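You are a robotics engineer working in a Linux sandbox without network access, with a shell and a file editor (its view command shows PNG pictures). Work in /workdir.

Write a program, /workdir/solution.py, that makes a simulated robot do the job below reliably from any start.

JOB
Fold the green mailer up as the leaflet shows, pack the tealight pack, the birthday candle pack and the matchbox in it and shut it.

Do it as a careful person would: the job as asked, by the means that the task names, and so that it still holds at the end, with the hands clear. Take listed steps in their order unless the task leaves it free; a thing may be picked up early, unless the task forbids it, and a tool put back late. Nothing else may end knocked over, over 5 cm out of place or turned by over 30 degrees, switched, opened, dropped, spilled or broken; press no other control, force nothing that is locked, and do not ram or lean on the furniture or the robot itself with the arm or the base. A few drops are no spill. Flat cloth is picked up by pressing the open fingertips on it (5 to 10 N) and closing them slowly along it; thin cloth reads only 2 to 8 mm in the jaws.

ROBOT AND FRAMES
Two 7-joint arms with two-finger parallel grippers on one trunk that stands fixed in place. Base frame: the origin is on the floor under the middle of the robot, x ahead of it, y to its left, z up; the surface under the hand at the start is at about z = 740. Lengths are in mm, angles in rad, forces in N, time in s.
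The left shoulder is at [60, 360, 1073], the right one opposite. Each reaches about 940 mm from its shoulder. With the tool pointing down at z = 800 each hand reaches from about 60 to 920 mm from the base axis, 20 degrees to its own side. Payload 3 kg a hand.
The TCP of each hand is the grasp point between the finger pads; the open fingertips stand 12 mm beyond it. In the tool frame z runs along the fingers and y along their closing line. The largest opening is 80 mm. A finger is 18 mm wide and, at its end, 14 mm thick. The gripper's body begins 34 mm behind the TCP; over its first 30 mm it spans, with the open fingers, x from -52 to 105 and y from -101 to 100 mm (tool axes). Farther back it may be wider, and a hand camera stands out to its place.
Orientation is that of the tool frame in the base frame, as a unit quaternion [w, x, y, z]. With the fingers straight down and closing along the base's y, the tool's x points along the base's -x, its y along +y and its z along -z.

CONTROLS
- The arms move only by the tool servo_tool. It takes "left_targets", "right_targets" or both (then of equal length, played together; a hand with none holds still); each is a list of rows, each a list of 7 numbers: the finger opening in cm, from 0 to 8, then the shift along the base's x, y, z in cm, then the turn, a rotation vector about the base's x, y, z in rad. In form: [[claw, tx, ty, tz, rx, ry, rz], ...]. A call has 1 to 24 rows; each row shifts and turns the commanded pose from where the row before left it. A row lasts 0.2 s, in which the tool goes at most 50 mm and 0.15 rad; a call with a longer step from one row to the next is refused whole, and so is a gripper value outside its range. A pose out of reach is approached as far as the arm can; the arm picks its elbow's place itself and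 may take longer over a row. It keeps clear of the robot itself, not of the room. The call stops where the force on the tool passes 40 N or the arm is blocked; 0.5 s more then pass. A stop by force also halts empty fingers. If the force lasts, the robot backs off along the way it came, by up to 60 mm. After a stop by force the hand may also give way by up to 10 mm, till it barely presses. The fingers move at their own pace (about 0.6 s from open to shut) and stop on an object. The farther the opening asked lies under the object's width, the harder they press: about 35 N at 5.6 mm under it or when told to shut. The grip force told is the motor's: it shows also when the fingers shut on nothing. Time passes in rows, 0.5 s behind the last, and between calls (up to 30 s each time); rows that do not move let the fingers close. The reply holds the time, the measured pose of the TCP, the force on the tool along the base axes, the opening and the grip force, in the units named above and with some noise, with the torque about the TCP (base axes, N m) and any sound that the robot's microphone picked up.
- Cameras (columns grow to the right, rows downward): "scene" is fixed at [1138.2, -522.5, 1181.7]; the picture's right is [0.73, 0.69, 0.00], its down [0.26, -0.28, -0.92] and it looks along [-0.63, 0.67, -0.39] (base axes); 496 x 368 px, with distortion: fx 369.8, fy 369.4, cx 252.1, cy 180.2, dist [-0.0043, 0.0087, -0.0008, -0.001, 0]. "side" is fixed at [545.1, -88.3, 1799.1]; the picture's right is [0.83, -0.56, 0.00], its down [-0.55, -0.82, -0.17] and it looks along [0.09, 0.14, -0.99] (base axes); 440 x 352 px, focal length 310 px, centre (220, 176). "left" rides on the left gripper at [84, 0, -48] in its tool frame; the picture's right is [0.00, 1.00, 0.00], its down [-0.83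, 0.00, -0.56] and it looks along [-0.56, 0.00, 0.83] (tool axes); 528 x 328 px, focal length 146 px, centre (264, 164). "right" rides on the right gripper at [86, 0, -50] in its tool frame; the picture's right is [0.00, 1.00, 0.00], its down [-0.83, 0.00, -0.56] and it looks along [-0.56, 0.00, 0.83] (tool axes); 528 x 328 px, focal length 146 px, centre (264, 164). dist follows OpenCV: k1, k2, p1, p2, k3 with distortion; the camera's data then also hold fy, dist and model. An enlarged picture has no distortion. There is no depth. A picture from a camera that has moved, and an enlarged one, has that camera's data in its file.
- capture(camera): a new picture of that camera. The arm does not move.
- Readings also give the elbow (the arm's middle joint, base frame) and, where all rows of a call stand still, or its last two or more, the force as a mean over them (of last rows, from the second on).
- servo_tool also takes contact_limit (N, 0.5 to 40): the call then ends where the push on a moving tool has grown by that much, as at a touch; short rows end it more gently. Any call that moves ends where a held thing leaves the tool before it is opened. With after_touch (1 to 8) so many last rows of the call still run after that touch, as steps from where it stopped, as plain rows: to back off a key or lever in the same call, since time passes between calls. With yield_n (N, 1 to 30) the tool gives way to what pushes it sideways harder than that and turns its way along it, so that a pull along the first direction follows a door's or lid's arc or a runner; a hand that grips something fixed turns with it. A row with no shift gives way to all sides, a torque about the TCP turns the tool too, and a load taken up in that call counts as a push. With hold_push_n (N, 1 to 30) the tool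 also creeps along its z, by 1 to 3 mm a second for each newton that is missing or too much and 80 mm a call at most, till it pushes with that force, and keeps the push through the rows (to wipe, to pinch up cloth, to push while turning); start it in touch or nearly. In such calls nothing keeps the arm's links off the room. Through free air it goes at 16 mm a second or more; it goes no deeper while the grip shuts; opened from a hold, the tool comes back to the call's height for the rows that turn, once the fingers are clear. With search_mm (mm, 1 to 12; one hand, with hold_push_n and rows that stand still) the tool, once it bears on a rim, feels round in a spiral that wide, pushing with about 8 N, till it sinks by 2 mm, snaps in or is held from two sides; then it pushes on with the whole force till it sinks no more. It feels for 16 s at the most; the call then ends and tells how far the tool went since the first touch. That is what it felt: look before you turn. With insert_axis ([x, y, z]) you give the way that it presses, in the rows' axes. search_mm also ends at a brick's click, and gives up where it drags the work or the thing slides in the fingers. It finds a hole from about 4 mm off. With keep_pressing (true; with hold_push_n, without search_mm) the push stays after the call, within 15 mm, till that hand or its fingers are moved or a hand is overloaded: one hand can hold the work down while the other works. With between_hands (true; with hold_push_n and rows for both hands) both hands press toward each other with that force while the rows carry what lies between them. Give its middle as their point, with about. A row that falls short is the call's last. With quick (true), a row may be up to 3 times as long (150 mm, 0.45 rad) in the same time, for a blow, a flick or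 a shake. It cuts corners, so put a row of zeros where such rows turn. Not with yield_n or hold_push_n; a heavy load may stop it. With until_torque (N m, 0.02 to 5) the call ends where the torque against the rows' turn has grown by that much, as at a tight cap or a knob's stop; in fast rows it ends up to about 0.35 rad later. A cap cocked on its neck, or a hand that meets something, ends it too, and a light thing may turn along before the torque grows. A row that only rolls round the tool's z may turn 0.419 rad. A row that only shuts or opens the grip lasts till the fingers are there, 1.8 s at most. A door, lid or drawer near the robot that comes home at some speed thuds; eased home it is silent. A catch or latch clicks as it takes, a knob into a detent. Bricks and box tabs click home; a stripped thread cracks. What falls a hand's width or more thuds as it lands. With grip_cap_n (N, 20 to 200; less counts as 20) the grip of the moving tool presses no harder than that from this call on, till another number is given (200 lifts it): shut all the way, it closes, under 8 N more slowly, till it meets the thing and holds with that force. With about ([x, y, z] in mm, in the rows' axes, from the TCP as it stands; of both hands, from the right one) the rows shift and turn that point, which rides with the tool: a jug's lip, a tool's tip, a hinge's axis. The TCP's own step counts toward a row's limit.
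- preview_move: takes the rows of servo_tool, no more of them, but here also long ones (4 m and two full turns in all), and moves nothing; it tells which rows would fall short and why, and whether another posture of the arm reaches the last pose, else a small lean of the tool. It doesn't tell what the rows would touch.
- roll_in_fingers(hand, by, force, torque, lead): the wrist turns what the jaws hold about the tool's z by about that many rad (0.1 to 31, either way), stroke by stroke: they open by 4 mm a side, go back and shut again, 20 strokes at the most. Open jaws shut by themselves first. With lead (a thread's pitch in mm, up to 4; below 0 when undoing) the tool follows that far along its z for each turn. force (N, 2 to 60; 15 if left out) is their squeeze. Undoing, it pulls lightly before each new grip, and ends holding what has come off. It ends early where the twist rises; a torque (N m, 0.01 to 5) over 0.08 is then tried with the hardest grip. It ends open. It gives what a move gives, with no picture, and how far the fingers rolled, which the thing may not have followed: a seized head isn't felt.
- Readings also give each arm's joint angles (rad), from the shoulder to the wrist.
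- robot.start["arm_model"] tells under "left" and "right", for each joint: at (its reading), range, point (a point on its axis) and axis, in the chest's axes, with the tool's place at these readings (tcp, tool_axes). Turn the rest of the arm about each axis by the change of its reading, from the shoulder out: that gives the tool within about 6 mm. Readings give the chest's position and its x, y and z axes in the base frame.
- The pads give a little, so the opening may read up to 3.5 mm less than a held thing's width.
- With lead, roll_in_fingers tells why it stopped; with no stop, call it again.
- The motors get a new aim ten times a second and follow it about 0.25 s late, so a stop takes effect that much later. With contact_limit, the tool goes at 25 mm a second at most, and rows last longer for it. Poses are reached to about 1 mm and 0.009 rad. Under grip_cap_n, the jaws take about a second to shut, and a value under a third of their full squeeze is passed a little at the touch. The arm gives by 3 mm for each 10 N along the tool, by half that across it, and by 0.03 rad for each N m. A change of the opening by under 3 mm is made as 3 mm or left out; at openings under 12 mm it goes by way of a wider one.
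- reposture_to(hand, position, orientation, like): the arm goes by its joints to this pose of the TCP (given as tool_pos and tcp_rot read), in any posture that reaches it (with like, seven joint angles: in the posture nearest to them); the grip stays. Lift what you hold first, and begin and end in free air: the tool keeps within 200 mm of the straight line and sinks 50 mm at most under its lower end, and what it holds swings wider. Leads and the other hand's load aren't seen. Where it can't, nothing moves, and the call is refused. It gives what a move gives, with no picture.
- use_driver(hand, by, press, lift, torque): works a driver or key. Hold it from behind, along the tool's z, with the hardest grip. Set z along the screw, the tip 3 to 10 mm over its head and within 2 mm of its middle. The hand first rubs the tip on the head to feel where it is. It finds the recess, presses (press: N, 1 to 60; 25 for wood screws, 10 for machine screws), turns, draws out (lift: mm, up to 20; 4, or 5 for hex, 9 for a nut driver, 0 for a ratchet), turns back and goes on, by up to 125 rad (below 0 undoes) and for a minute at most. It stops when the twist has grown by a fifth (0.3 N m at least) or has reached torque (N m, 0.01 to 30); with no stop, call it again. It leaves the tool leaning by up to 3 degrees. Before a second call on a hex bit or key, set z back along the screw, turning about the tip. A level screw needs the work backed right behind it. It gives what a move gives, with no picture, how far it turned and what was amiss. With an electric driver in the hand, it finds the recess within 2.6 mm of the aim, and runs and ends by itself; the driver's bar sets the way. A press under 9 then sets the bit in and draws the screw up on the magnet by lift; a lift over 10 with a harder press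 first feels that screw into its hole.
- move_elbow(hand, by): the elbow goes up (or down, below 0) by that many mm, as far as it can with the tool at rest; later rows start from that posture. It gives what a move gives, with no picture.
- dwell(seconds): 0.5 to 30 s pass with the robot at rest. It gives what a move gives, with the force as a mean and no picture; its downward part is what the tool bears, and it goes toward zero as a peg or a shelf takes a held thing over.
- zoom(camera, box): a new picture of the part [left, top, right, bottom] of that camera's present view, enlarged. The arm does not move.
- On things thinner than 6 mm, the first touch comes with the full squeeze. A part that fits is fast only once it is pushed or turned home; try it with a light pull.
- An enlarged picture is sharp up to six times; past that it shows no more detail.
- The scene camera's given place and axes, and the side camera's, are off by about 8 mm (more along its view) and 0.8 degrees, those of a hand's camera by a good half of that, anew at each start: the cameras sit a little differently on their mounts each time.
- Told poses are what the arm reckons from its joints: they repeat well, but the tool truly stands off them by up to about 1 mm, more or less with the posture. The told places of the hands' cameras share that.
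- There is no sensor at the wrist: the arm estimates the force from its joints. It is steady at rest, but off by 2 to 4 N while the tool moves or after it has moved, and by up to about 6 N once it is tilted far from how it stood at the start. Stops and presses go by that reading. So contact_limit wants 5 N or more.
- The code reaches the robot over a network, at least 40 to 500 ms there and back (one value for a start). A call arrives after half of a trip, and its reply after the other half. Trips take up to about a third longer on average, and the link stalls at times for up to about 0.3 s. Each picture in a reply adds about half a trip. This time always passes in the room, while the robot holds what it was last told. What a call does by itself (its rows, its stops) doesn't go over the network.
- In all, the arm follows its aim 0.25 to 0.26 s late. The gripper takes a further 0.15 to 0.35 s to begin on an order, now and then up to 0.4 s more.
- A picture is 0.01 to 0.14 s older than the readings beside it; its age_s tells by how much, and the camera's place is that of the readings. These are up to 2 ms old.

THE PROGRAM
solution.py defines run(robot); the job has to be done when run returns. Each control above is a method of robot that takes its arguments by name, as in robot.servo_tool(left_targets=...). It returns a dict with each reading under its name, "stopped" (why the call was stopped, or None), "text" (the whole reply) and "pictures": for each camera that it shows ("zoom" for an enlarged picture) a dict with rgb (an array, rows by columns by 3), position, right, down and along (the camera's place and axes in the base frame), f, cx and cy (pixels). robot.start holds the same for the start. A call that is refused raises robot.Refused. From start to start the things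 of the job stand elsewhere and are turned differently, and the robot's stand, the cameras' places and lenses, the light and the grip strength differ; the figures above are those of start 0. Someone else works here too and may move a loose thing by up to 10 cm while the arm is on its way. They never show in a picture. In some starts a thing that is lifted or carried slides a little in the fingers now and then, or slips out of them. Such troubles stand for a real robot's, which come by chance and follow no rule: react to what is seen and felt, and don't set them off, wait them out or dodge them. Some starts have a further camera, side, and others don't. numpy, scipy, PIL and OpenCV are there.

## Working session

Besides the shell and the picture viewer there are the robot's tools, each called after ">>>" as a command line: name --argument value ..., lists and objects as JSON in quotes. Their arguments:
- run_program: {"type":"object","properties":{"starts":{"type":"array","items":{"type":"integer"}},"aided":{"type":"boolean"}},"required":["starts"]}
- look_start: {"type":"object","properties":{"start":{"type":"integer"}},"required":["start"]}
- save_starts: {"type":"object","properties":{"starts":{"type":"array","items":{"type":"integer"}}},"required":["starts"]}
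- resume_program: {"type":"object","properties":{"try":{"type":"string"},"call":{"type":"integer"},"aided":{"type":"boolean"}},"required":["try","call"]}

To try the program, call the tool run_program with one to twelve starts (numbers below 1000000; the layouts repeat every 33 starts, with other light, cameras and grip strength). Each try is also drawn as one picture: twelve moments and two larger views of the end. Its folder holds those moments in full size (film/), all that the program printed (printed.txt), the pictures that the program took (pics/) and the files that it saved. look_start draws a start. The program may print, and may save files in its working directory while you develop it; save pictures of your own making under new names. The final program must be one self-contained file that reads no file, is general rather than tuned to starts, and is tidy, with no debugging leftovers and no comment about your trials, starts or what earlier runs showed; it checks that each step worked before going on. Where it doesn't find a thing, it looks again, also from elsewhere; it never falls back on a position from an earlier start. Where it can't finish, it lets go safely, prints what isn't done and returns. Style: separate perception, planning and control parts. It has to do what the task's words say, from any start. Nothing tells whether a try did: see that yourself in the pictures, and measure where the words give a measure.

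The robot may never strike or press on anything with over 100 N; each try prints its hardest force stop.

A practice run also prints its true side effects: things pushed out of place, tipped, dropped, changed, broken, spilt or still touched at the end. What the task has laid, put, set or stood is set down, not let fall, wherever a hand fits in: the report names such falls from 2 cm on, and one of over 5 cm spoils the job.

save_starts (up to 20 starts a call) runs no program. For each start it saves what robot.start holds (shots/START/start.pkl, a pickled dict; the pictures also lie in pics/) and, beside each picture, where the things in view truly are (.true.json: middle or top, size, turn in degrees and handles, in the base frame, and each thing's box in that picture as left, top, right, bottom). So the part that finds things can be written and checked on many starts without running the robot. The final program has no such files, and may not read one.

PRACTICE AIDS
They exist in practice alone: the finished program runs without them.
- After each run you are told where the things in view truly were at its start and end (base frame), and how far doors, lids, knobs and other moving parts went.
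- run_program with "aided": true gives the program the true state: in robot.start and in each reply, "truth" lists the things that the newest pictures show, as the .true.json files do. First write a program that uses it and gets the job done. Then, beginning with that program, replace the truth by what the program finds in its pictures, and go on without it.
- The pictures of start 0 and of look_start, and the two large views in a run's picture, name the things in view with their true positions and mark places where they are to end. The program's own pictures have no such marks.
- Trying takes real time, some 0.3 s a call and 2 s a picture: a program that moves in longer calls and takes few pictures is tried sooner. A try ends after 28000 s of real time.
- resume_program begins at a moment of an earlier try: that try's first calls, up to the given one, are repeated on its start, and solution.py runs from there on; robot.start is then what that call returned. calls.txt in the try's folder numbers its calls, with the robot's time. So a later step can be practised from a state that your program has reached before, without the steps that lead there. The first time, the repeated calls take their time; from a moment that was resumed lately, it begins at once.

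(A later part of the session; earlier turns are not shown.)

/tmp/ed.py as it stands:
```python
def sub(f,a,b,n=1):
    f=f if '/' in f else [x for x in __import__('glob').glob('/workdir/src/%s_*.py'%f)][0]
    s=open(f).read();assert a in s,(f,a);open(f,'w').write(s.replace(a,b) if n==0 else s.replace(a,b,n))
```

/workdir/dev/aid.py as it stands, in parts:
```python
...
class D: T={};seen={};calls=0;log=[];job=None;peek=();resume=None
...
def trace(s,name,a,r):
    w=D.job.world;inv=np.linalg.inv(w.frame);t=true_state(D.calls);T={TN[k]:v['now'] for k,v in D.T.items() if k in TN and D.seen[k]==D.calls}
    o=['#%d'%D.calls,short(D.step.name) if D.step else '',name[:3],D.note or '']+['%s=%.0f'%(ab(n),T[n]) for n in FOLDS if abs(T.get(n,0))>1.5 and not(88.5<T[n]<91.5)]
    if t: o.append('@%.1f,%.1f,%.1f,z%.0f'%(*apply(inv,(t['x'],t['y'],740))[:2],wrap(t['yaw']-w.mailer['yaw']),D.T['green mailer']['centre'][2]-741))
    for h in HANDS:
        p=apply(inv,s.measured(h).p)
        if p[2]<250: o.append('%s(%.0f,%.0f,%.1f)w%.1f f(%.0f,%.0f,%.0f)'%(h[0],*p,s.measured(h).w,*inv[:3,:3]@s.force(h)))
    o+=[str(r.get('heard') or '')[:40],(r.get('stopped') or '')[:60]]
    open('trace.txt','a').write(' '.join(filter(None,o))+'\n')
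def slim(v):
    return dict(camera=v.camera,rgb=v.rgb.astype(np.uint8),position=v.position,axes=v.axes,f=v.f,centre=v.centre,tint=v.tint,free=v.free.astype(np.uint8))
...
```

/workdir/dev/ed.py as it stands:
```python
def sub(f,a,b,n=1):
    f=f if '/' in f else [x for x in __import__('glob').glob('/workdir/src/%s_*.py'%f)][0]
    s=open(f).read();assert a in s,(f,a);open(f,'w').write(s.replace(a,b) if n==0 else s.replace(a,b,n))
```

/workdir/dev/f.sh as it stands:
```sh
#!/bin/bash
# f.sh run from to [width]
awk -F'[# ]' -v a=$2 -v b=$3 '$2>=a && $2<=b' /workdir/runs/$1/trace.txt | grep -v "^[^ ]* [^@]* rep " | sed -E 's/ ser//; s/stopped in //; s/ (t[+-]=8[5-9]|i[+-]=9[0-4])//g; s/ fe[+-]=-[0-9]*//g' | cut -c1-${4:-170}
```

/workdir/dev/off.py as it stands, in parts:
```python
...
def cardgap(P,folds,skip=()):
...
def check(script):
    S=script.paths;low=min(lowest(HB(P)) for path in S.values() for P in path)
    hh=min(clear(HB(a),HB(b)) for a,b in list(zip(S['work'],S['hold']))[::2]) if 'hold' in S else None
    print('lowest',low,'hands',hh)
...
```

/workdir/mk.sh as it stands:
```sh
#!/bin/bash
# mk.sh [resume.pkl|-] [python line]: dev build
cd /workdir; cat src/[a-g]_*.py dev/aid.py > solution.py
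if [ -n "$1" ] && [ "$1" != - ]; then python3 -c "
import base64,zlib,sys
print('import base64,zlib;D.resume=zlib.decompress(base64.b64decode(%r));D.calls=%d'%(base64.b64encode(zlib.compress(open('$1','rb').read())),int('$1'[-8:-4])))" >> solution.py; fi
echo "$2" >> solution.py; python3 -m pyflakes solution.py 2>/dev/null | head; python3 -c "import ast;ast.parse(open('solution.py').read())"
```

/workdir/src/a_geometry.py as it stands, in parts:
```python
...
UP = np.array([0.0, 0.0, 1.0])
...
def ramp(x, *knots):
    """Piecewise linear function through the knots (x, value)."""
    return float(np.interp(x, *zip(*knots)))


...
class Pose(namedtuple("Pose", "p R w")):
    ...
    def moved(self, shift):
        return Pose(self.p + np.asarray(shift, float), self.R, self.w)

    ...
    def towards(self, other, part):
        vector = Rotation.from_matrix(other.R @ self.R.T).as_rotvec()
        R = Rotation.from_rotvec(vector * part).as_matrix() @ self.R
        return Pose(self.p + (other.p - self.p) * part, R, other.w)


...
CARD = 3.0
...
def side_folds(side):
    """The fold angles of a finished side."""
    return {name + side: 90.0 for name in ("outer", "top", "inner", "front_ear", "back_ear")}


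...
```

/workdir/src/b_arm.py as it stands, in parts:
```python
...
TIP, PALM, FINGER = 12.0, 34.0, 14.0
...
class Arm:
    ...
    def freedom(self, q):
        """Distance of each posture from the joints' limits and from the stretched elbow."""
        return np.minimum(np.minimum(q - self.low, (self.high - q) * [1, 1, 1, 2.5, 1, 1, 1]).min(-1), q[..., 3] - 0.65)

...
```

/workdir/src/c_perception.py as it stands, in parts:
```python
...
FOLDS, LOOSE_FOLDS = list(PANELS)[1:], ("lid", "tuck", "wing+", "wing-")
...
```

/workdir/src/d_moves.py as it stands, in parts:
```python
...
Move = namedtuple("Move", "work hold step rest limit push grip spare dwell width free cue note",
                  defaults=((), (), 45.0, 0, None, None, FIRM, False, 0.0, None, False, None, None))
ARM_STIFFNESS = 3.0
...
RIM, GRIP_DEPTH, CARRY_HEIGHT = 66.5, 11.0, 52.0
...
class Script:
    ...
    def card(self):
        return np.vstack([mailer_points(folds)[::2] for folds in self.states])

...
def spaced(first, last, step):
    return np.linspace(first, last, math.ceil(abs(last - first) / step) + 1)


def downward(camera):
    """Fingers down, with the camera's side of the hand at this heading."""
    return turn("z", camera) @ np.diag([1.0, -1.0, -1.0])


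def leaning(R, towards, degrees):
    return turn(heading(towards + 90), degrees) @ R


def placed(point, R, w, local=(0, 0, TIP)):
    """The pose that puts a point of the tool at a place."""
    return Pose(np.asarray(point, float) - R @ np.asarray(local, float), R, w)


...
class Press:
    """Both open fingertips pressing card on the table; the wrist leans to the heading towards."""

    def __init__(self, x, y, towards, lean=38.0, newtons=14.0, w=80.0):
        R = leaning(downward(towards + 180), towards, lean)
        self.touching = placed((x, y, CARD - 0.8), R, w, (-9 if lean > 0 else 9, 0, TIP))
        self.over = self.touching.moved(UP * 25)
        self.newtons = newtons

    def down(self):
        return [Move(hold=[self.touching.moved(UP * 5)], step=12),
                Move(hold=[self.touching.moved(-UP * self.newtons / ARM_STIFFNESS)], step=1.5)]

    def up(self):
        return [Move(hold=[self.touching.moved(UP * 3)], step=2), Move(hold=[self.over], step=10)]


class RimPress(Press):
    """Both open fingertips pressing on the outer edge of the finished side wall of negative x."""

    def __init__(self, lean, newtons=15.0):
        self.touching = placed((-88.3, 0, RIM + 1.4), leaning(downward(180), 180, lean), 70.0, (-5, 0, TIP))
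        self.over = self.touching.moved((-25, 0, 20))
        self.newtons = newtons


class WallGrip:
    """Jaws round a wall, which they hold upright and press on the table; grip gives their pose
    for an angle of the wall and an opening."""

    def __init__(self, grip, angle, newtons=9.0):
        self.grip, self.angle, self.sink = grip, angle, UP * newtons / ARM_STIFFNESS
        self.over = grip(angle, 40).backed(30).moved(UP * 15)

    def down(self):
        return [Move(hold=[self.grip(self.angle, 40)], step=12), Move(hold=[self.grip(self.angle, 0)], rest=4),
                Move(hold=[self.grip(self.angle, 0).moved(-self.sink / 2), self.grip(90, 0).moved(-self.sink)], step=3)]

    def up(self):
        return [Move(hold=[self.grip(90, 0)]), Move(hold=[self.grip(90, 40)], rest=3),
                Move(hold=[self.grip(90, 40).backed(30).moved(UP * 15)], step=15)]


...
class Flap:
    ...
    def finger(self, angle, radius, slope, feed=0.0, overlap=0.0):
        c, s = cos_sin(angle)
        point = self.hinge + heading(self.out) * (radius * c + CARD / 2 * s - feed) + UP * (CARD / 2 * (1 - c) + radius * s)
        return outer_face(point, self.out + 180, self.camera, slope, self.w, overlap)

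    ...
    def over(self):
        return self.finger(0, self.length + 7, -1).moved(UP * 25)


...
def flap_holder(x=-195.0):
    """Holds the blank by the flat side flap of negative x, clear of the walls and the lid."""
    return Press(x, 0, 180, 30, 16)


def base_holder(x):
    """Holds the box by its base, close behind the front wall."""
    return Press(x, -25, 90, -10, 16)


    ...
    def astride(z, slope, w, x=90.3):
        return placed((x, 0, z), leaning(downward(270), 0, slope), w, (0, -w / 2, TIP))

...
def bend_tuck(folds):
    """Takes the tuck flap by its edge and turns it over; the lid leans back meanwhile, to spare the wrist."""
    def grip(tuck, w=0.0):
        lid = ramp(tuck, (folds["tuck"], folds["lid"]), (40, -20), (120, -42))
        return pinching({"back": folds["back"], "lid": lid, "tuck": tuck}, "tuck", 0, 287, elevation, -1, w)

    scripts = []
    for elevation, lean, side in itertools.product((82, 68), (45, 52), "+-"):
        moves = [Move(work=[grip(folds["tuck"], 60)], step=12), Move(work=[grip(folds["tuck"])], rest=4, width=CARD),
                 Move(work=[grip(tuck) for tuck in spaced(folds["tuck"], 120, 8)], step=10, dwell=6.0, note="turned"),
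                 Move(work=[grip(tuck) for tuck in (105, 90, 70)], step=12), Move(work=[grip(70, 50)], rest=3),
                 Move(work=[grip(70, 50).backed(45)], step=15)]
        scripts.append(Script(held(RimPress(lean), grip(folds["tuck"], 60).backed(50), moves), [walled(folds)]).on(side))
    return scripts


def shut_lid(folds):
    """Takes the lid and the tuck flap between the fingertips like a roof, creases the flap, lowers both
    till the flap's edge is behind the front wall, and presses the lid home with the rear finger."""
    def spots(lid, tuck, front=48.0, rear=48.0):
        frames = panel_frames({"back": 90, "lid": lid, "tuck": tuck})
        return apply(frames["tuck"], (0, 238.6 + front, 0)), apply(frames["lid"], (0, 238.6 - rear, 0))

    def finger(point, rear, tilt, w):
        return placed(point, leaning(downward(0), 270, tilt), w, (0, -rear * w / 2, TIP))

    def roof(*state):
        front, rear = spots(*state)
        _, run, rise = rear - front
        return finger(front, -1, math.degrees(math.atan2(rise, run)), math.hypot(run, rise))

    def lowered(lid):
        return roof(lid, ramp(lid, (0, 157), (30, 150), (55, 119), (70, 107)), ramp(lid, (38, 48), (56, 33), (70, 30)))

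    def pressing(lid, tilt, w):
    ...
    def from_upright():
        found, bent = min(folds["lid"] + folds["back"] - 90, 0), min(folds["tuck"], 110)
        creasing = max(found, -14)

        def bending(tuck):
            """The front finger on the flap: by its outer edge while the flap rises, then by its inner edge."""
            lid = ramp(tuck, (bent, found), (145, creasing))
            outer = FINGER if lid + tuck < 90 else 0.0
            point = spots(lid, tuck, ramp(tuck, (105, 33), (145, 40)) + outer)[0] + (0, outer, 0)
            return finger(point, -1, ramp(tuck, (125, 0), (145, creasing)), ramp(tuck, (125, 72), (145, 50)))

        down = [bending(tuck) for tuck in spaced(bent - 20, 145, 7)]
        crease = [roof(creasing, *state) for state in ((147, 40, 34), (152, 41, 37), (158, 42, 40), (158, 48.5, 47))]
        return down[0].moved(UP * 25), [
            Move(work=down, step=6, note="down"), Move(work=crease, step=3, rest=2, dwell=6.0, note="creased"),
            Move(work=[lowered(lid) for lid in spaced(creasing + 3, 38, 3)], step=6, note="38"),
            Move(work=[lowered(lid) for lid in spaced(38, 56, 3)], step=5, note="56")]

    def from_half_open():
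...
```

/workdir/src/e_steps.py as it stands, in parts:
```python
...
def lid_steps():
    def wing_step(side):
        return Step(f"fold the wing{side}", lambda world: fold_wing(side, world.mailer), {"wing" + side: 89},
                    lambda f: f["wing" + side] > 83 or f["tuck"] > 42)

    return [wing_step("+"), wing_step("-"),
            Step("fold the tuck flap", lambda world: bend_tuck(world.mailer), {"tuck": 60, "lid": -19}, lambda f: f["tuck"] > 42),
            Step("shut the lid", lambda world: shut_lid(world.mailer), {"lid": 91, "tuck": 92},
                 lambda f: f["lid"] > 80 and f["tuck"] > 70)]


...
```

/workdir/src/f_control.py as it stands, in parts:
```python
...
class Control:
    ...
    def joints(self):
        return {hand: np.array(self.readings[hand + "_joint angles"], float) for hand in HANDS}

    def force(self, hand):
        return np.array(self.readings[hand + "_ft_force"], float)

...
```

```bash
cd /workdir && ls *.md *.txt dev/ 2>/dev/null | tr '\n' ' '; for f in $(grep -l "shut" runs/0[3-7]*/printed.txt); do echo "$f: $(grep -E 'shut|crease' $f | tail -2 | sed -E 's/ +/ /g' | cut -c1-150 | tr '\n' '|')"; done | cut -c1-330 | head -20
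```

```text
dev/: aa.py aall.py aid.py chk.py drawl.py e1.py e10.py e11.py e2.py e3.py e4.py e5.py e6.py e7.py e8.py e9.py ed.py exp.py f.sh geo.py kin.py lay.py lib0.py mkworlds.py off.py old_ear.py p1.py p2.py rmall.py rmtest.py seq.py sim.py util.py worlds.pkl x1.py x2.py x3.py x4.py x5.py x6.py x7.py x8.py runs/038_start8/printed.txt: #34 shut | wing-=63? tuck=-4? wing+=1? lid=-10? be-=68 be+=70 fe+=89 fe-=-1 top+=-2 inner+=15 front=90 back=73 | box [-1.2 -0.7 2. ] 0 0 | l[-0. 0.6 9|
runs/039_start8/printed.txt: #34 shut | wing-=63? tuck=-4? wing+=1? lid=-10? be-=68 be+=70 fe+=90 fe-=-1 inner+=34 front=90 back=73 | box [-1. 0.3 2. ] 0 0 | l[-1.7 -0. 7.2] r[-3.|
runs/042_start8/printed.txt: #59 shut | wing-=25 tuck=-4? wing+=-2 lid=-8 be-=68 be+=90 fe+=90 fe-=-1? top+=57 inner+=122 front=81 outer+=90 outer-=1? back=82 | box [ -0.1 -14.8 2|
runs/044_start8/printed.txt: shut [83.6 19.9 36.6] {'outer+': 90.4, 'top+': 59.2, 'inner+': 120.4, 'front': 81.9, 'back': 82.5} [ 1.2 -3.3 16.5] 9.0|
runs/051_start8/printed.txt: #64 shut | inner+=154 top+=26 outer+=92 | box [0.3 0.3 1. ] 0 0 | l[ 0. 0.4 14.7] r[ 3.2 -7. 20.3] w 79.9 6.3|
runs/053_start8/printed.txt: shut [84.7 1.1 43.8] {'outer+': 90.4, 'top+': 56.9, 'inner+': 122.4, 'front': 81.1, 'back': 82.9} [-4.3 0.2 3.4] 9.0 [-1. 0.3 1. ]|
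runs/058_start8/printed.txt: #103 shut | tuck=-4? wing+=1? lid=-10? wing-=48 fe+=89 front=84 be+=90 back=90? outer+=89 top+=85 fe-=-1? be-=-1 outer-=1 inner+=82 | box [1.6 2.7 1. |
runs/062_start8/printed.txt: #129 shut | top+=85 be-=90 inner+=94 outer+=90 fe+=90 outer-=90 top-=72 wing+=1? wing-=90? inner-=103 front=90 back=87 tuck=-4? lid=-12? be+=90? fe-=9|
runs/073_start8/printed.txt: #31 shut | tuck=99 lid=84 wing+=90 wing-=89 top+=85 | box [ 1.7 -17.4 1. ] -0 0 | l[-1.3 -1.3 13.3] r[-0.3 0.3 0.4] w 67.6 59.6|#35 shut | tuck=94 lid=52 wing+=90 wing-=88 top+=85 | box [ 1.6 -18.4 1. ] -0 0 | l[-1.2 0.4 -1. ] r[0.3 0.2 0. ] w 65.9 59.6|
runs/074_start8/printed.txt: #37 shut | tuck=94 lid=85 wing+=90 wing-=89 top+=85 | box [ 2.1 -13.4 1. ] -0 0 | l[-3.2 0.5 26.8] r[-2.1 -1.5 0. ] w 22.0 59.6|#41 shut | tuck=102 lid=72 wing+=90 wing-=89 top+=85 | box [ 1. -14.3 1. ] -0 0 | l[-3.3 0.3 -3. ] r[-1.8 -0.7 0. ] w 21.8 59.6|
runs/076_start8/printed.txt: #229 shut | tuck=91 wing-=89 lid=92 wing+=89 top+=85 | box [ 0.8 -13.3 1. ] -0 0 | l[-6. -5.8 29.2] r[ 0.6 -0.3 0.4] w 21.4 59.6|#233 shut | tuck=90 wing-=89 lid=91 wing+=89 top+=85 | box [ 0.8 -13.3 1. ] -0 0 | l[1.3 1.2 0. ] r[-0.1 0.4 0.4] w 22.1 59.6|
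runs/078_start8/printed.txt: Stopped: found no way to turn the back_ear+ in. Still to do: turn the back_ear+ in, turn the front_ear+ in, raise the side+, roll the side+ in, turn t|
runs/079_start8/printed.txt: Stopped: could not pack the birthday candle pack. Still to do: pack the birthday candle pack, pack the tealight pack, pack the matchbox, fold the wing|
```

```bash
cd /workdir && cat > /tmp/e1.py <<'EOF'
exec(open('/workdir/dev/ed.py').read())
s=open('/workdir/src/d_moves.py').read()
i=s.index('class RimPress');j=s.index('class WallGrip')
s=s[:i]+s[j:]
open('/workdir/src/d_moves.py','w').write(s)
sub('d','''    """Both open fingertips pressing card on the table; the wrist leans to the heading towards."""

    def __init__(self, x, y, towards, lean=38.0, newtons=14.0, w=80.0):
        R = leaning(downward(towards + 180), towards, lean)
        self.touching = placed((x, y, CARD - 0.8), R, w, (-9 if lean > 0 else 9, 0, TIP))
        self.over = self.touching.moved(UP * 25)
        self.newtons = newtons

    def down(self):
        return [Move(hold=[self.touching.moved(UP * 5)], step=12),
                Move(hold=[self.touching.moved(-UP * self.newtons / ARM_STIFFNESS)], step=1.5)]
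''','''    """Both open fingertips pressing on level card; the wrist leans to the heading towards,
    and the hand's aim lies by sink under the card."""

    def __init__(self, x, y, towards, lean=38.0, sink=5.5, z=CARD, w=80.0):
        R = leaning(downward(towards + 180), towards, lean)
        self.touching = placed((x, y, z), R, w, (-9 if lean > 0 else 9, 0, TIP))
        self.over = self.touching.moved(UP * 24)
        self.sink = sink

    def down(self):
        return [Move(hold=[self.touching.moved(UP * 4)], step=12), Move(hold=[self.touching.moved(-UP * self.sink)], step=1.5)]
''')
sub('d','Move(hold=[self.touching.moved(UP * 3)], step=2), Move(hold=[self.over], step=10)','Move(hold=[self.touching.moved(UP * 2.5)], step=2), Move(hold=[self.over], step=10)')
sub('d','Press(x, 0, 180, 30, 16)','Press(x, 0, 180, 30, 6.1)')
sub('d','''    return Press(x, -25, 90, -10, 16)
''','''    return Press(x, -25, 90, -10, 6.1)


def rim_holder(lean):
    """Holds the box by the top of the side wall of negative x, from the side, clear of the lid's way."""
    hold = Press(-86, 0, 180, lean, 3.0, RIM + 1.4, 70.0)
    hold.over = hold.over.moved((-25, 0, 0))
    return hold
''')
s=open('/workdir/src/d_moves.py').read()
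s=s.replace('RimPress(lean)','rim_holder(lean)').replace('(45, 52)','(78, 70)')
open('/workdir/src/d_moves.py','w').write(s)
sub('d','''        return roof(lid, ramp(lid, (0, 157), (30, 150), (55, 119), (70, 107)), ramp(lid, (38, 48), (56, 33), (70, 30)))
''','''        return roof(lid, ramp(lid, (-14, 132), (38, 124), (55, 119), (70, 107)), ramp(lid, (15, 40), (38, 38), (56, 33), (70, 30)),
                    ramp(lid, (-14, 22), (56, 48)))
''')
sub('d','''        creasing = max(found, -14)
''','''        astride = lowered(-10)
''')
sub('d','''            lid = ramp(tuck, (bent, found), (145, creasing))
''','''            lid = ramp(tuck, (bent, found), (131, -10))
''')
sub('d','''ramp(tuck, (105, 33), (145, 40)) + outer)[0] + (0, outer, 0)
            return finger(point, -1, ramp(tuck, (125, 0), (145, creasing)), ramp(tuck, (125, 72), (145, 50)))

        down = [bending(tuck) for tuck in spaced(bent - 20, 145, 7)]
        crease = [roof(creasing, *state) for state in ((147, 40, 34), (152, 41, 37), (158, 42, 40), (158, 48.5, 47))]
        return down[0].moved(UP * 25), [
            Move(work=down, step=6, note="down"), Move(work=crease, step=3, rest=2, dwell=6.0, note="creased"),
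            Move(work=[lowered(lid) for lid in spaced(creasing + 3, 38, 3)], step=6, note="38"),
            Move(work=[lowered(lid) for lid in spaced(38, 56, 3)], step=5, note="56")]
''','''ramp(tuck, (105, 34), (131, 40)) + outer)[0] + (0, outer, 0)
            return finger(point, -1, 0, 72)

        down = [bending(tuck) for tuck in spaced(bent - 20, 131, 7)]
        return down[0].moved(UP * 25), [
            Move(work=down, step=6, note="down"),
            Move(work=[finger(front, -1, 0, w) for w in spaced(72, astride.w, 5)] + [astride], step=4, rest=2, note="astride"),
            Move(work=[lowered(lid) for lid in spaced(-7, 38, 3)], step=6, note="38"),
            Move(work=[lowered(lid) for lid in spaced(38, 56, 3)], step=5, note="56")]
''')
sub('d','''        astride = lowered(-10)
''','''        astride, front = lowered(-10), spots(-10, 131, 40)[0]
''')
sub('d','''    """Takes the lid and the tuck flap between the fingertips like a roof, creases the flap, lowers both
    till the flap's edge is behind the front wall, and presses the lid home with the rear finger."""''','''    """Takes the lid and the tuck flap between the fingertips like a roof, lowers both till the flap's edge
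    is behind the front wall, and presses the lid home with the rear finger. The flap is bent no farther than
    it must be, for its spring against the front wall is what keeps the lid shut."""''')
EOF
python /tmp/e1.py && grep -n "Press(" src/d_moves.py | cut -c1-170 && cat > /tmp/t.py <<'EOF'
exec(open('/workdir/dev/off.py').read())
f={**dict.fromkeys(FOLDS,0.),**side_folds('+'),**side_folds('-'),'front':90,'back':90,'lid':-11,'wing+':88,'wing-':88}
for s in bend_tuck(f)[::2]: check(s); 
g={**f,'tuck':65,'lid':-19}
for s in shut_lid(g)[::2]: check(s)
for lid in(0,20,40,60,80): print(lid,[c for c in cardgap(rim_holder(78).touching,{**f,'lid':lid,'tuck':100,'wing-':84}) if c[1] not in('outer-','top-','inner-')])
EOF
OMP_NUM_THREADS=1 python /tmp/t.py; ./mk.sh runs/098_start12/w_0713.pkl "D.loud=True;ATTEMPTS=1"
```

```text
212:    return Press(x, 0, 180, 30, 6.1)
217:    return Press(x, -25, 90, -10, 6.1)
222:    hold = Press(-86, 0, 180, lean, 3.0, RIM + 1.4, 70.0)
239:            wall, near, far = Flap(28, -59, 270, 64.4, camera), Press(28, 45, 90, 30), Press(28, y, 90, lean)
274:    for hold in (Press(-50, 185, 225, 38), Press(-60, 200, 180, 38), Press(-50, 170, 270, 38)):
lowest (15.0, 'nose') hands (51.6, 'nose2', 'cam')
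lowest (33.6, 'nose') hands (37.8, 'nose2', 'cam')
lowest (15.0, 'nose') hands (76.6, 'palm', 'tip-')
lowest (33.6, 'nose') hands (65.9, 'blk', 'cam')
lowest (15.0, 'nose') hands (32.2, 'nose', 'cam')
lowest (33.6, 'nose') hands (16.8, 'nose', 'cam')
0 [(1.5, 'wing-', 'tip-')]
20 [(2.3, 'wing-', 'tip-')]
40 []
60 [(0.4, 'wing-', 'tip+')]
80 []
```

>>> resume_program --try "runs/098_start12" --call 713 --aided true

```text
start 12: the program ran to its end; ended at 1057 s after 61 calls; force stops 0; side effects: none; picture: runs/104_start12/film.png
truly, at the start (base frame, mm): green mailer middle [474.0, 53.0, 741.0], turned -48.0 degrees; tealight pack middle [685.0, -155.0, 749.0], turned -35.0 degrees; green mailer inside top [477.0, 56.0, 743.0], turned -48.0 degrees; birthday candle pack middle [821.0, -38.0, 748.0], turned -87.0 degrees; matchbox middle [796.0, -203.0, 748.0], turned 54.0 degrees; green mailer lid middle [609.0, 175.0, 741.0], turned to -0.0 degrees (shut 90.0, open 0.0); green mailer tuck flap middle [673.0, 232.0, 741.0], turned to -0.0 degrees (shut 90.0, open 0.0); green mailer left lid wing middle [542.0, 250.0, 741.0], turned to 0.0 degrees (shut 90.0, open 0.0); green mailer back wall middle [542.0, 115.0, 741.0], turned to -0.0 degrees (shut 90.0, open 0.0); green mailer right lid wing middle [677.0, 100.0, 741.0], turned to 0.0 degrees (shut 90.0, open 0.0); green mailer left back ear middle [467.0, 196.0, 741.0], turned to 0.0 degrees (shut 90.0, open 0.0); green mailer right back ear middle [616.0, 31.0, 741.0], turned to 0.0 degrees (shut 90.0, open 0.0); mailer leaflet middle [859.0, 304.0, 873.0], turned -47.0 degrees; green mailer left outer wall middle [393.0, 143.0, 741.0], turned to -0.0 degrees (shut 90.0, open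 0.0); green mailer right outer wall middle [555.0, -37.0, 741.0], turned to -0.0 degrees (shut 90.0, open 0.0); green mailer left wall top middle [369.0, 170.0, 741.0], turned to 0.0 degrees (shut 90.0, open 0.0)
truly, at the end (base frame, mm): green mailer middle [560.0, 92.0, 741.0], turned -85.0 degrees; tealight pack middle [565.0, 69.0, 752.0], turned -176.0 degrees; green mailer inside top [563.0, 92.0, 743.0], turned -85.0 degrees; birthday candle pack middle [563.0, 116.0, 751.0], turned -175.0 degrees; matchbox middle [558.0, 67.0, 770.0], turned 5.0 degrees; green mailer lid middle [560.0, 92.0, 804.0], turned to 91.4 degrees (shut 90.0, open 0.0); green mailer left wall top middle [553.0, 177.0, 807.0], turned to 87.9 degrees (shut 90.0, open 0.0); green mailer right wall top middle [566.0, 7.0, 807.0], turned to 88.0 degrees (shut 90.0, open 0.0); green mailer front wall middle [500.0, 87.0, 774.0], turned to 89.4 degrees (shut 90.0, open 0.0); green mailer tuck flap middle [503.0, 87.0, 773.0], turned to 88.1 degrees (shut 90.0, open 0.0); green mailer left lid wing middle [554.0, 169.0, 780.0], turned to 89.1 degrees (shut 90.0, open 0.0); green mailer right lid wing middle [567.0, 15.0, 780.0], turned to 89.5 degrees (shut 90.0, open 0.0); green mailer back wall middle [618.0, 96.0, 774.0], turned to 90.8 degrees (shut 90.0, open 0.0); green mailer left inner wall middle [553.0, 173.0, 775.0], turned to 91.5 degrees (shut 90.0, open 0.0); green mailer right inner wall middle [566.0, 10.0, 775.0], turned to 91.4 degrees (shut 90.0, open 0.0); green mailer left outer wall middle [552.0, 180.0, 774.0], turned to 89.6 degrees (shut 90.0, open 0.0)
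truly, parts that move: green mailer lid turns from 90 (shut) to 0 (open) degrees: -0 at the start, -37.7 to 91.5 on the way, 91.4 at the end; green mailer tuck flap turns from 90 (shut) to 0 (open) degrees: -0 at the start, -0.4 to 127.6 on the way, 88.1 at the end; green mailer left lid wing turns from 90 (shut) to 0 (open) degrees: 0 at the start, 0 to 89.1 on the way, 89.1 at the end; green mailer back wall turns from 90 (shut) to 0 (open) degrees: -0 at the start, -0 to 91.2 on the way, 90.8 at the end; green mailer right lid wing turns from 90 (shut) to 0 (open) degrees: 0 at the start, 0 to 89.5 on the way, 89.5 at the end; green mailer left back ear turns from 90 (shut) to 0 (open) degrees: 0 at the start, 0 to 89.5 on the way, 89.5 at the end; green mailer right back ear turns from 90 (shut) to 0 (open) degrees: 0 at the start, 0 to 0 on the way, 0 at the end; green mailer left outer wall turns from 90 (shut) to 0 (open) degrees: -0 at the start, -0 to 89.6 on the way, 89.6 at the end
#717 tuck flap l0.8 ok0.67 e-0,-0,0 lid=-17/-19 tuck=68
#743 shut lid l1.0 ok0.69 e-0,0,-0 lid=88/91 tuck=93/88
The mailer is folded, packed and shut.
```

```bash
cd /workdir && dev/f.sh 104_start12 717 800 170 | cut -d' ' -f1,4- | grep "r(\|l(" | head -40
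```

```text
#723 lid=-11 w-=85 @-0.5,-0.3,-0.1,z0 r(121,-0,102.9)w70.2 f(-1,-0,-2)
#728 lid=-11 w-=85 @-0.5,-0.3,-0.1,z0 r(96,0,82.8)w70.2 f(-1,0,-1)
#729 lid=-11 w-=85 @-0.5,-0.3,-0.1,z0 r(96,0,78.6)w70.2 f(-1,-0,5)
#730 lid=-11 w-=85 @-0.5,-0.3,-0.1,z0 l(0,92,227.3)w59.5 f(-4,-3,4) r(96,1,78.6)w70.2 f(-1,-0,5)
#731 lid=-11 w-=85 @-0.5,-0.3,-0.1,z0 l(0,92,227.3)w2.9 f(-4,-3,4) r(96,1,78.6)w70.2 f(-1,-0,5)
#732 turned B=87 lid=-38 tuck=118 w-=85 @-0.3,2.3,-0.2,z0 l(0,91,163.6)w2.9 f(-2,-0,4) r(96,1,78.6)w70.2 f(-0,0,5)
#733 dwe turned B=87 lid=-38 tuck=118 w-=85 @-0.3,2.3,-0.2,z0 l(0,91,163.6)w2.9 f(-1,-0,4) r(96,1,78.6)w70.2 f(-0,0,5)
#734 lid=-28 tuck=70 w-=85 @-0.6,1.7,0.1,z0 l(-0,84,204.2)w2.9 f(-0,-1,-0) r(96,1,78.6)w70.2 f(-0,0,5)
#735 lid=-19 tuck=68 w-=85 @-0.6,1.7,0.1,z0 l(-0,85,204.5)w49.8 f(-0,-1,-0) r(96,1,78.6)w70.2 f(-0,0,5)
#736 lid=-19 tuck=68 w-=85 @-0.6,1.7,0.1,z0 l(-6,55,237.8)w49.8 f(-0,-1,-0) r(96,1,78.6)w70.2 f(-0,-0,6)
#737 lid=-19 tuck=68 w-=85 @-0.6,1.7,0.1,z0 l(-6,56,237.6)w49.8 f(0,-1,-0) r(96,-0,81.2)w70.2 f(-1,-0,-1)
#738 lid=-19 tuck=68 w-=85 @-0.6,1.7,0.1,z0 l(-6,56,237.6)w49.8 f(-0,-1,-0) r(121,0,103.0)w70.2 f(-2,1,-1)
#747 lid=-19 tuck=68 w-=85 @-0.2,-0.2,-0.1,z0 r(121,1,103.4)w70.2 f(-0,-0,1)
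#752 lid=-19 tuck=68 w-=85 @-0.2,-0.2,-0.1,z0 r(96,0,83.0)w70.2 f(-1,-2,0)
#753 lid=-19 tuck=68 w-=85 @-0.2,-0.2,-0.1,z0 r(96,1,78.8)w70.2 f(-2,-1,7)
#754 down lid=-10 tuck=128 w-=85 @-0.2,-0.2,-0.1,z0 l(-0,79,174.4)w71.8 f(-3,2,6) r(96,1,78.8)w70.2 f(-2,-1,7)
#755 astride lid=-10 tuck=125 w-=85 @-0.2,-0.2,-0.1,z0 l(-1,62,175.1)w33.1 f(-4,1,10) r(96,1,78.8)w70.2 f(-2,-1,7)
#756 38 lid=35 tuck=124 w-=87 @-0.2,-0.2,-0.1,z0 l(0,-7,137.0)w39.7 f(-1,-1,5) r(96,1,78.7)w70.2 f(-2,-1,7)
#757 56 lid=53 tuck=121 w-=88 @-0.7,-0.5,0.2,z0 l(-0,-20,115.0)w44.3 f(-1,1,4) r(96,1,78.7)w70.2 f(-2,-1,7)
#758 in lid=67 tuck=109 @-1.0,-0.8,0.5,z0 l(-0,-32,96.3)w50.9 f(-2,-2,4) r(96,1,78.7)w70.2 f(-2,-1,7)
#759 lid=66 tuck=104 @-1.0,-0.8,0.5,z0 l(0,-38,94.6)w66.6 f(0,2,3) r(96,1,78.7)w70.2 f(-2,-1,7)
#760 low lid=83 tuck=96 @-1.0,-0.8,0.5,z0 l(0,-36,97.5)w66.1 f(-4,-1,3) r(96,1,78.7)w70.2 f(-2,-1,7)
#761 lid=86 tuck=94 @-0.7,-0.8,0.3,z0 l(1,-15,89.3)w22.2 f(-4,-2,4) r(96,1,78.7)w70.2 f(-2,-1,7)
#762 lid=87 tuck=92 @-0.7,-0.8,0.3,z0 l(1,-19,83.4)w22.2 f(-2,-1,4) r(96,1,78.7)w70.2 f(-1,-1,7)
#763 lid=92 tuck=88 @-0.7,-0.8,0.3,z0 l(1,-19,77.2)w21.8 f(-6,-5,16) r(96,1,78.7)w70.2 f(-1,-1,7)
#764 shut lid=92 tuck=88 @-0.7,-0.8,0.3,z0 l(1,-19,76.8)w21.1 f(-8,-8,30) r(95,0,78.9)w70.2 f(-1,-1,7)
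#765 dwe shut lid=92 tuck=88 @-0.7,-0.5,0.2,z0 l(1,-19,76.8)w21.3 f(-8,-8,30) r(95,0,78.9)w70.2 f(-1,-1,7)
#766 lid=92 tuck=88 @-0.7,-0.5,0.2,z0 l(-1,-19,80.0)w22.2 f(-3,-2,2) r(96,1,78.7)w70.2 f(-2,-1,8)
#767 lid=92 tuck=88 @-0.7,-0.5,0.2,z0 l(-0,-20,108.4)w22.2 f(-2,-0,1) r(96,1,78.7)w70.2 f(-2,-1,8)
#768 tuck=88 @-0.7,-0.5,0.2,z0 l(-0,-19,108.1)w22.2 f(-2,-1,0) r(96,0,81.0)w70.2 f(-2,-1,1)
#769 tuck=88 @-0.7,-0.5,0.2,z0 l(-0,-19,108.1)w22.2 f(-2,-1,1) r(121,1,103.7)w70.2 f(-2,0,0)
```

```bash
cd /workdir && python - <<'EOF'
exec(open('/workdir/dev/ed.py').read())
sub('d','Press(-86, 0, 180, lean, 3.0, RIM + 1.4, 70.0)','Press(-86.3, 0, 180, lean, 4.5, RIM + 1.4, 70.0)')
sub('src/e_steps.py','{"lid": 91, "tuck": 92}','{"lid": 91, "tuck": 89}')
sub('src/e_steps.py','{"tuck": 60, "lid": -19}','{"tuck": 68, "lid": -19}')
EOF
cat dev/sim.py; (OMP_NUM_THREADS=1 python dev/sim.py 0 1 2 3 4 5 6 7 8 9 > /tmp/s0.txt 2>&1 &  OMP_NUM_THREADS=1 python dev/sim.py 10 11 12 13 14 15 16 17 18 19 > /tmp/s1.txt 2>&1; wait); cat /tmp/s0.txt /tmp/s1.txt | cut -c1-330
```

```text
exec(open('/workdir/dev/off.py').read())
import sys
WS=pickle.load(open('/workdir/dev/worlds.pkl','rb'))
def world_of(s):
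    m,packs,tab,fixed=WS[s];st=start(s)
    return Planner({h:Arm(st,h) for h in HANDS}),World({**dict.fromkeys(list(PANELS)[1:],0.),**m},{p:packs[p.name] for p in PACKS},{},tab,fixed),{h:np.array(st[h+'_joint angles']) for h in HANDS}
def short(n): return n.replace('slide the mailer to ','>').replace('the ','').replace('birthday ','').replace(' pack','').replace('stand ','').replace('turn ','').replace('fold ','').replace(' up','').replace(' in','').replace(' wall','').replace('_ear','E').replace(' side','')
def simulate(s):
    pl,w,now=world_of(s);out=[];t0=time.time()
    try:
        for i in range(45):
            t=time.time();a=next_step(pl,w,now)
            if a is None: break
            p=pl.choose(a.scripts(w),w.frame,w.without(a.pack).room(),now)
            if p is None: raise Failure('no plan for '+a.name)
            for h,q in p.route: now[h]=q
            now.update({h:q[-1] for h,q in p.postures.items()})
            w=w.changed(a.result);o=short(a.name)
            if 'x' in a.result: o='>%d,%d,%d'%tuple(w.place)
            elif a.slot: w=w.without(a.pack)
            elif a.pack:
                M=p.script.moves;dr=len(M)<9;sp=frame_of(w.packs[a.pack])[:3,3]+w.frame[:3,:3]@(M[-3].work[0].p-M[3].work[0].p);w=w._replace(packs={**w.packs,a.pack:{**w.packs[a.pack],'x':sp[0],'y':sp[1]}});o+=' %s%d,%d'%('drag' if dr else '',*sp[:2])
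            out.append(o+('(%.1f)'%p.score if p.score<.5 else '')+('[%ds]'%(time.time()-t) if time.time()-t>15 else ''))
    except Failure as e: out.append('FAIL '+str(e))
    out=' '.join(out).replace('backE+ frontE+ raise+ roll+','SIDE+').replace('backE- frontE- raise- roll-','SIDE-').replace('wing+ wing- tuck flap shut lid','LID').replace('a wing back','BACK').replace('pack ','')
    print(s,out,'%ds'%(time.time()-t0),flush=True);return pl,w,now
if __name__=='__main__':
    for s in sys.argv[1:]: simulate(int(s))
0 front >535,150,-74 BACK >535,150,-62 SIDE+ >560,60,-86 SIDE- tealight >510,120,-74 candle >535,180,-50 matchbox >560,60,-86 LID 31s
1 front >535,90,-74 BACK >560,60,-86 SIDE+ SIDE- tealight >610,120,-74 candle move matchbox drag783,-173 matchbox >585,60,-86 LID 24s
2 front >510,150,-98 BACK >560,90,-86 SIDE+ SIDE- candle tealight >510,180,-74[16s] move matchbox drag801,290 >560,90,-86 matchbox LID 45s
3 front >510,150,-86 BACK >535,60,-86 SIDE+ SIDE- candle >510,120,-74 move tealight drag748,-65 tealight matchbox LID 31s
4 front >535,120,-74 BACK >610,60,-98 SIDE+ SIDE- >585,30,-86 candle >560,150,-50 tealight matchbox >560,60,-86 LID 25s
5 a wing >510,-60,-62 front >460,-60,-98 back >510,-240,-98 SIDE+ SIDE- candle tealight matchbox >560,-60,-98 LID 33s
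6 a wing >460,-120,-122 front >535,-60,-158 back >560,-60,-98 SIDE- SIDE+ candle tealight matchbox LID 29s
7 front >485,240,-86[18s] BACK >560,240,-98 SIDE+ >560,60,-86 SIDE- candle tealight matchbox LID 43s
8 front BACK SIDE+ >560,60,-86 SIDE- tealight >560,60,-62 candle >535,180,-74 move matchbox drag722,-15 matchbox LID 29s
9 front >460,300,-86[17s] BACK SIDE+ SIDE- move candle drag760,-123 candle move tealight drag732,26 tealight >435,270,-38 matchbox >535,150,-74 LID 45s
10 a wing >472,146,-14 front >535,210,-74 back >510,270,-74 SIDE+ >560,90,-86 SIDE- candle >560,120,-74 tealight matchbox LID 30s
11 front >535,120,-74 BACK >560,60,-86 SIDE+ SIDE- candle >535,180,-50[15s] move tealight drag681,16 tealight matchbox >560,60,-86 LID 38s
12 front >460,60,-86 BACK SIDE+ >560,30,-86 SIDE- tealight >560,90,-86 move candle drag711,-148 candle matchbox LID 28s
13 front >460,240,-86 BACK >485,270,-86 SIDE+ SIDE- candle tealight >510,240,-62 matchbox >560,60,-86 LID 43s
14 front >560,60,-86 BACK >560,-60,-98 SIDE+ SIDE- >560,0,-86 candle tealight >560,60,-86 matchbox LID 20s
15 front >560,120,-74 BACK >560,180,-74 SIDE+ SIDE- candle tealight matchbox >560,60,-86 LID 25s
16 front BACK SIDE+ >560,60,-86 SIDE- tealight >560,120,-74 candle >510,120,-74 matchbox LID 23s
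17 front >535,180,-74 BACK >535,210,-86 SIDE+ SIDE- candle >485,210,-62 move tealight drag754,86 >510,210,-38 tealight matchbox >535,150,-74 LID 32s
18 front >460,300,-98[29s] BACK SIDE+ SIDE- tealight >510,240,-62 candle matchbox >560,60,-86 LID 52s
19 front BACK >460,300,-98 SIDE+ SIDE- candle tealight matchbox LID 32s
```

```bash
cd /workdir && python - <<'EOF'
exec(open('/workdir/dev/ed.py').read())
s=open('/workdir/dev/aid.py').read()
s=s.replace("""*inv[:3,:3]@s.force(h)))
""","""*inv[:3,:3]@s.force(h)))
        fr=D.job.arms[h].freedom(s.joints()[h][None])[0]
        if fr<.08: o.append('%sLIM%.2f%s'%(h[0],fr,s.joints()[h].round(1).tolist()))
""")
open('/workdir/dev/aid.py','w').write(s)
EOF
./mk.sh -
```

```text
(no output)
```

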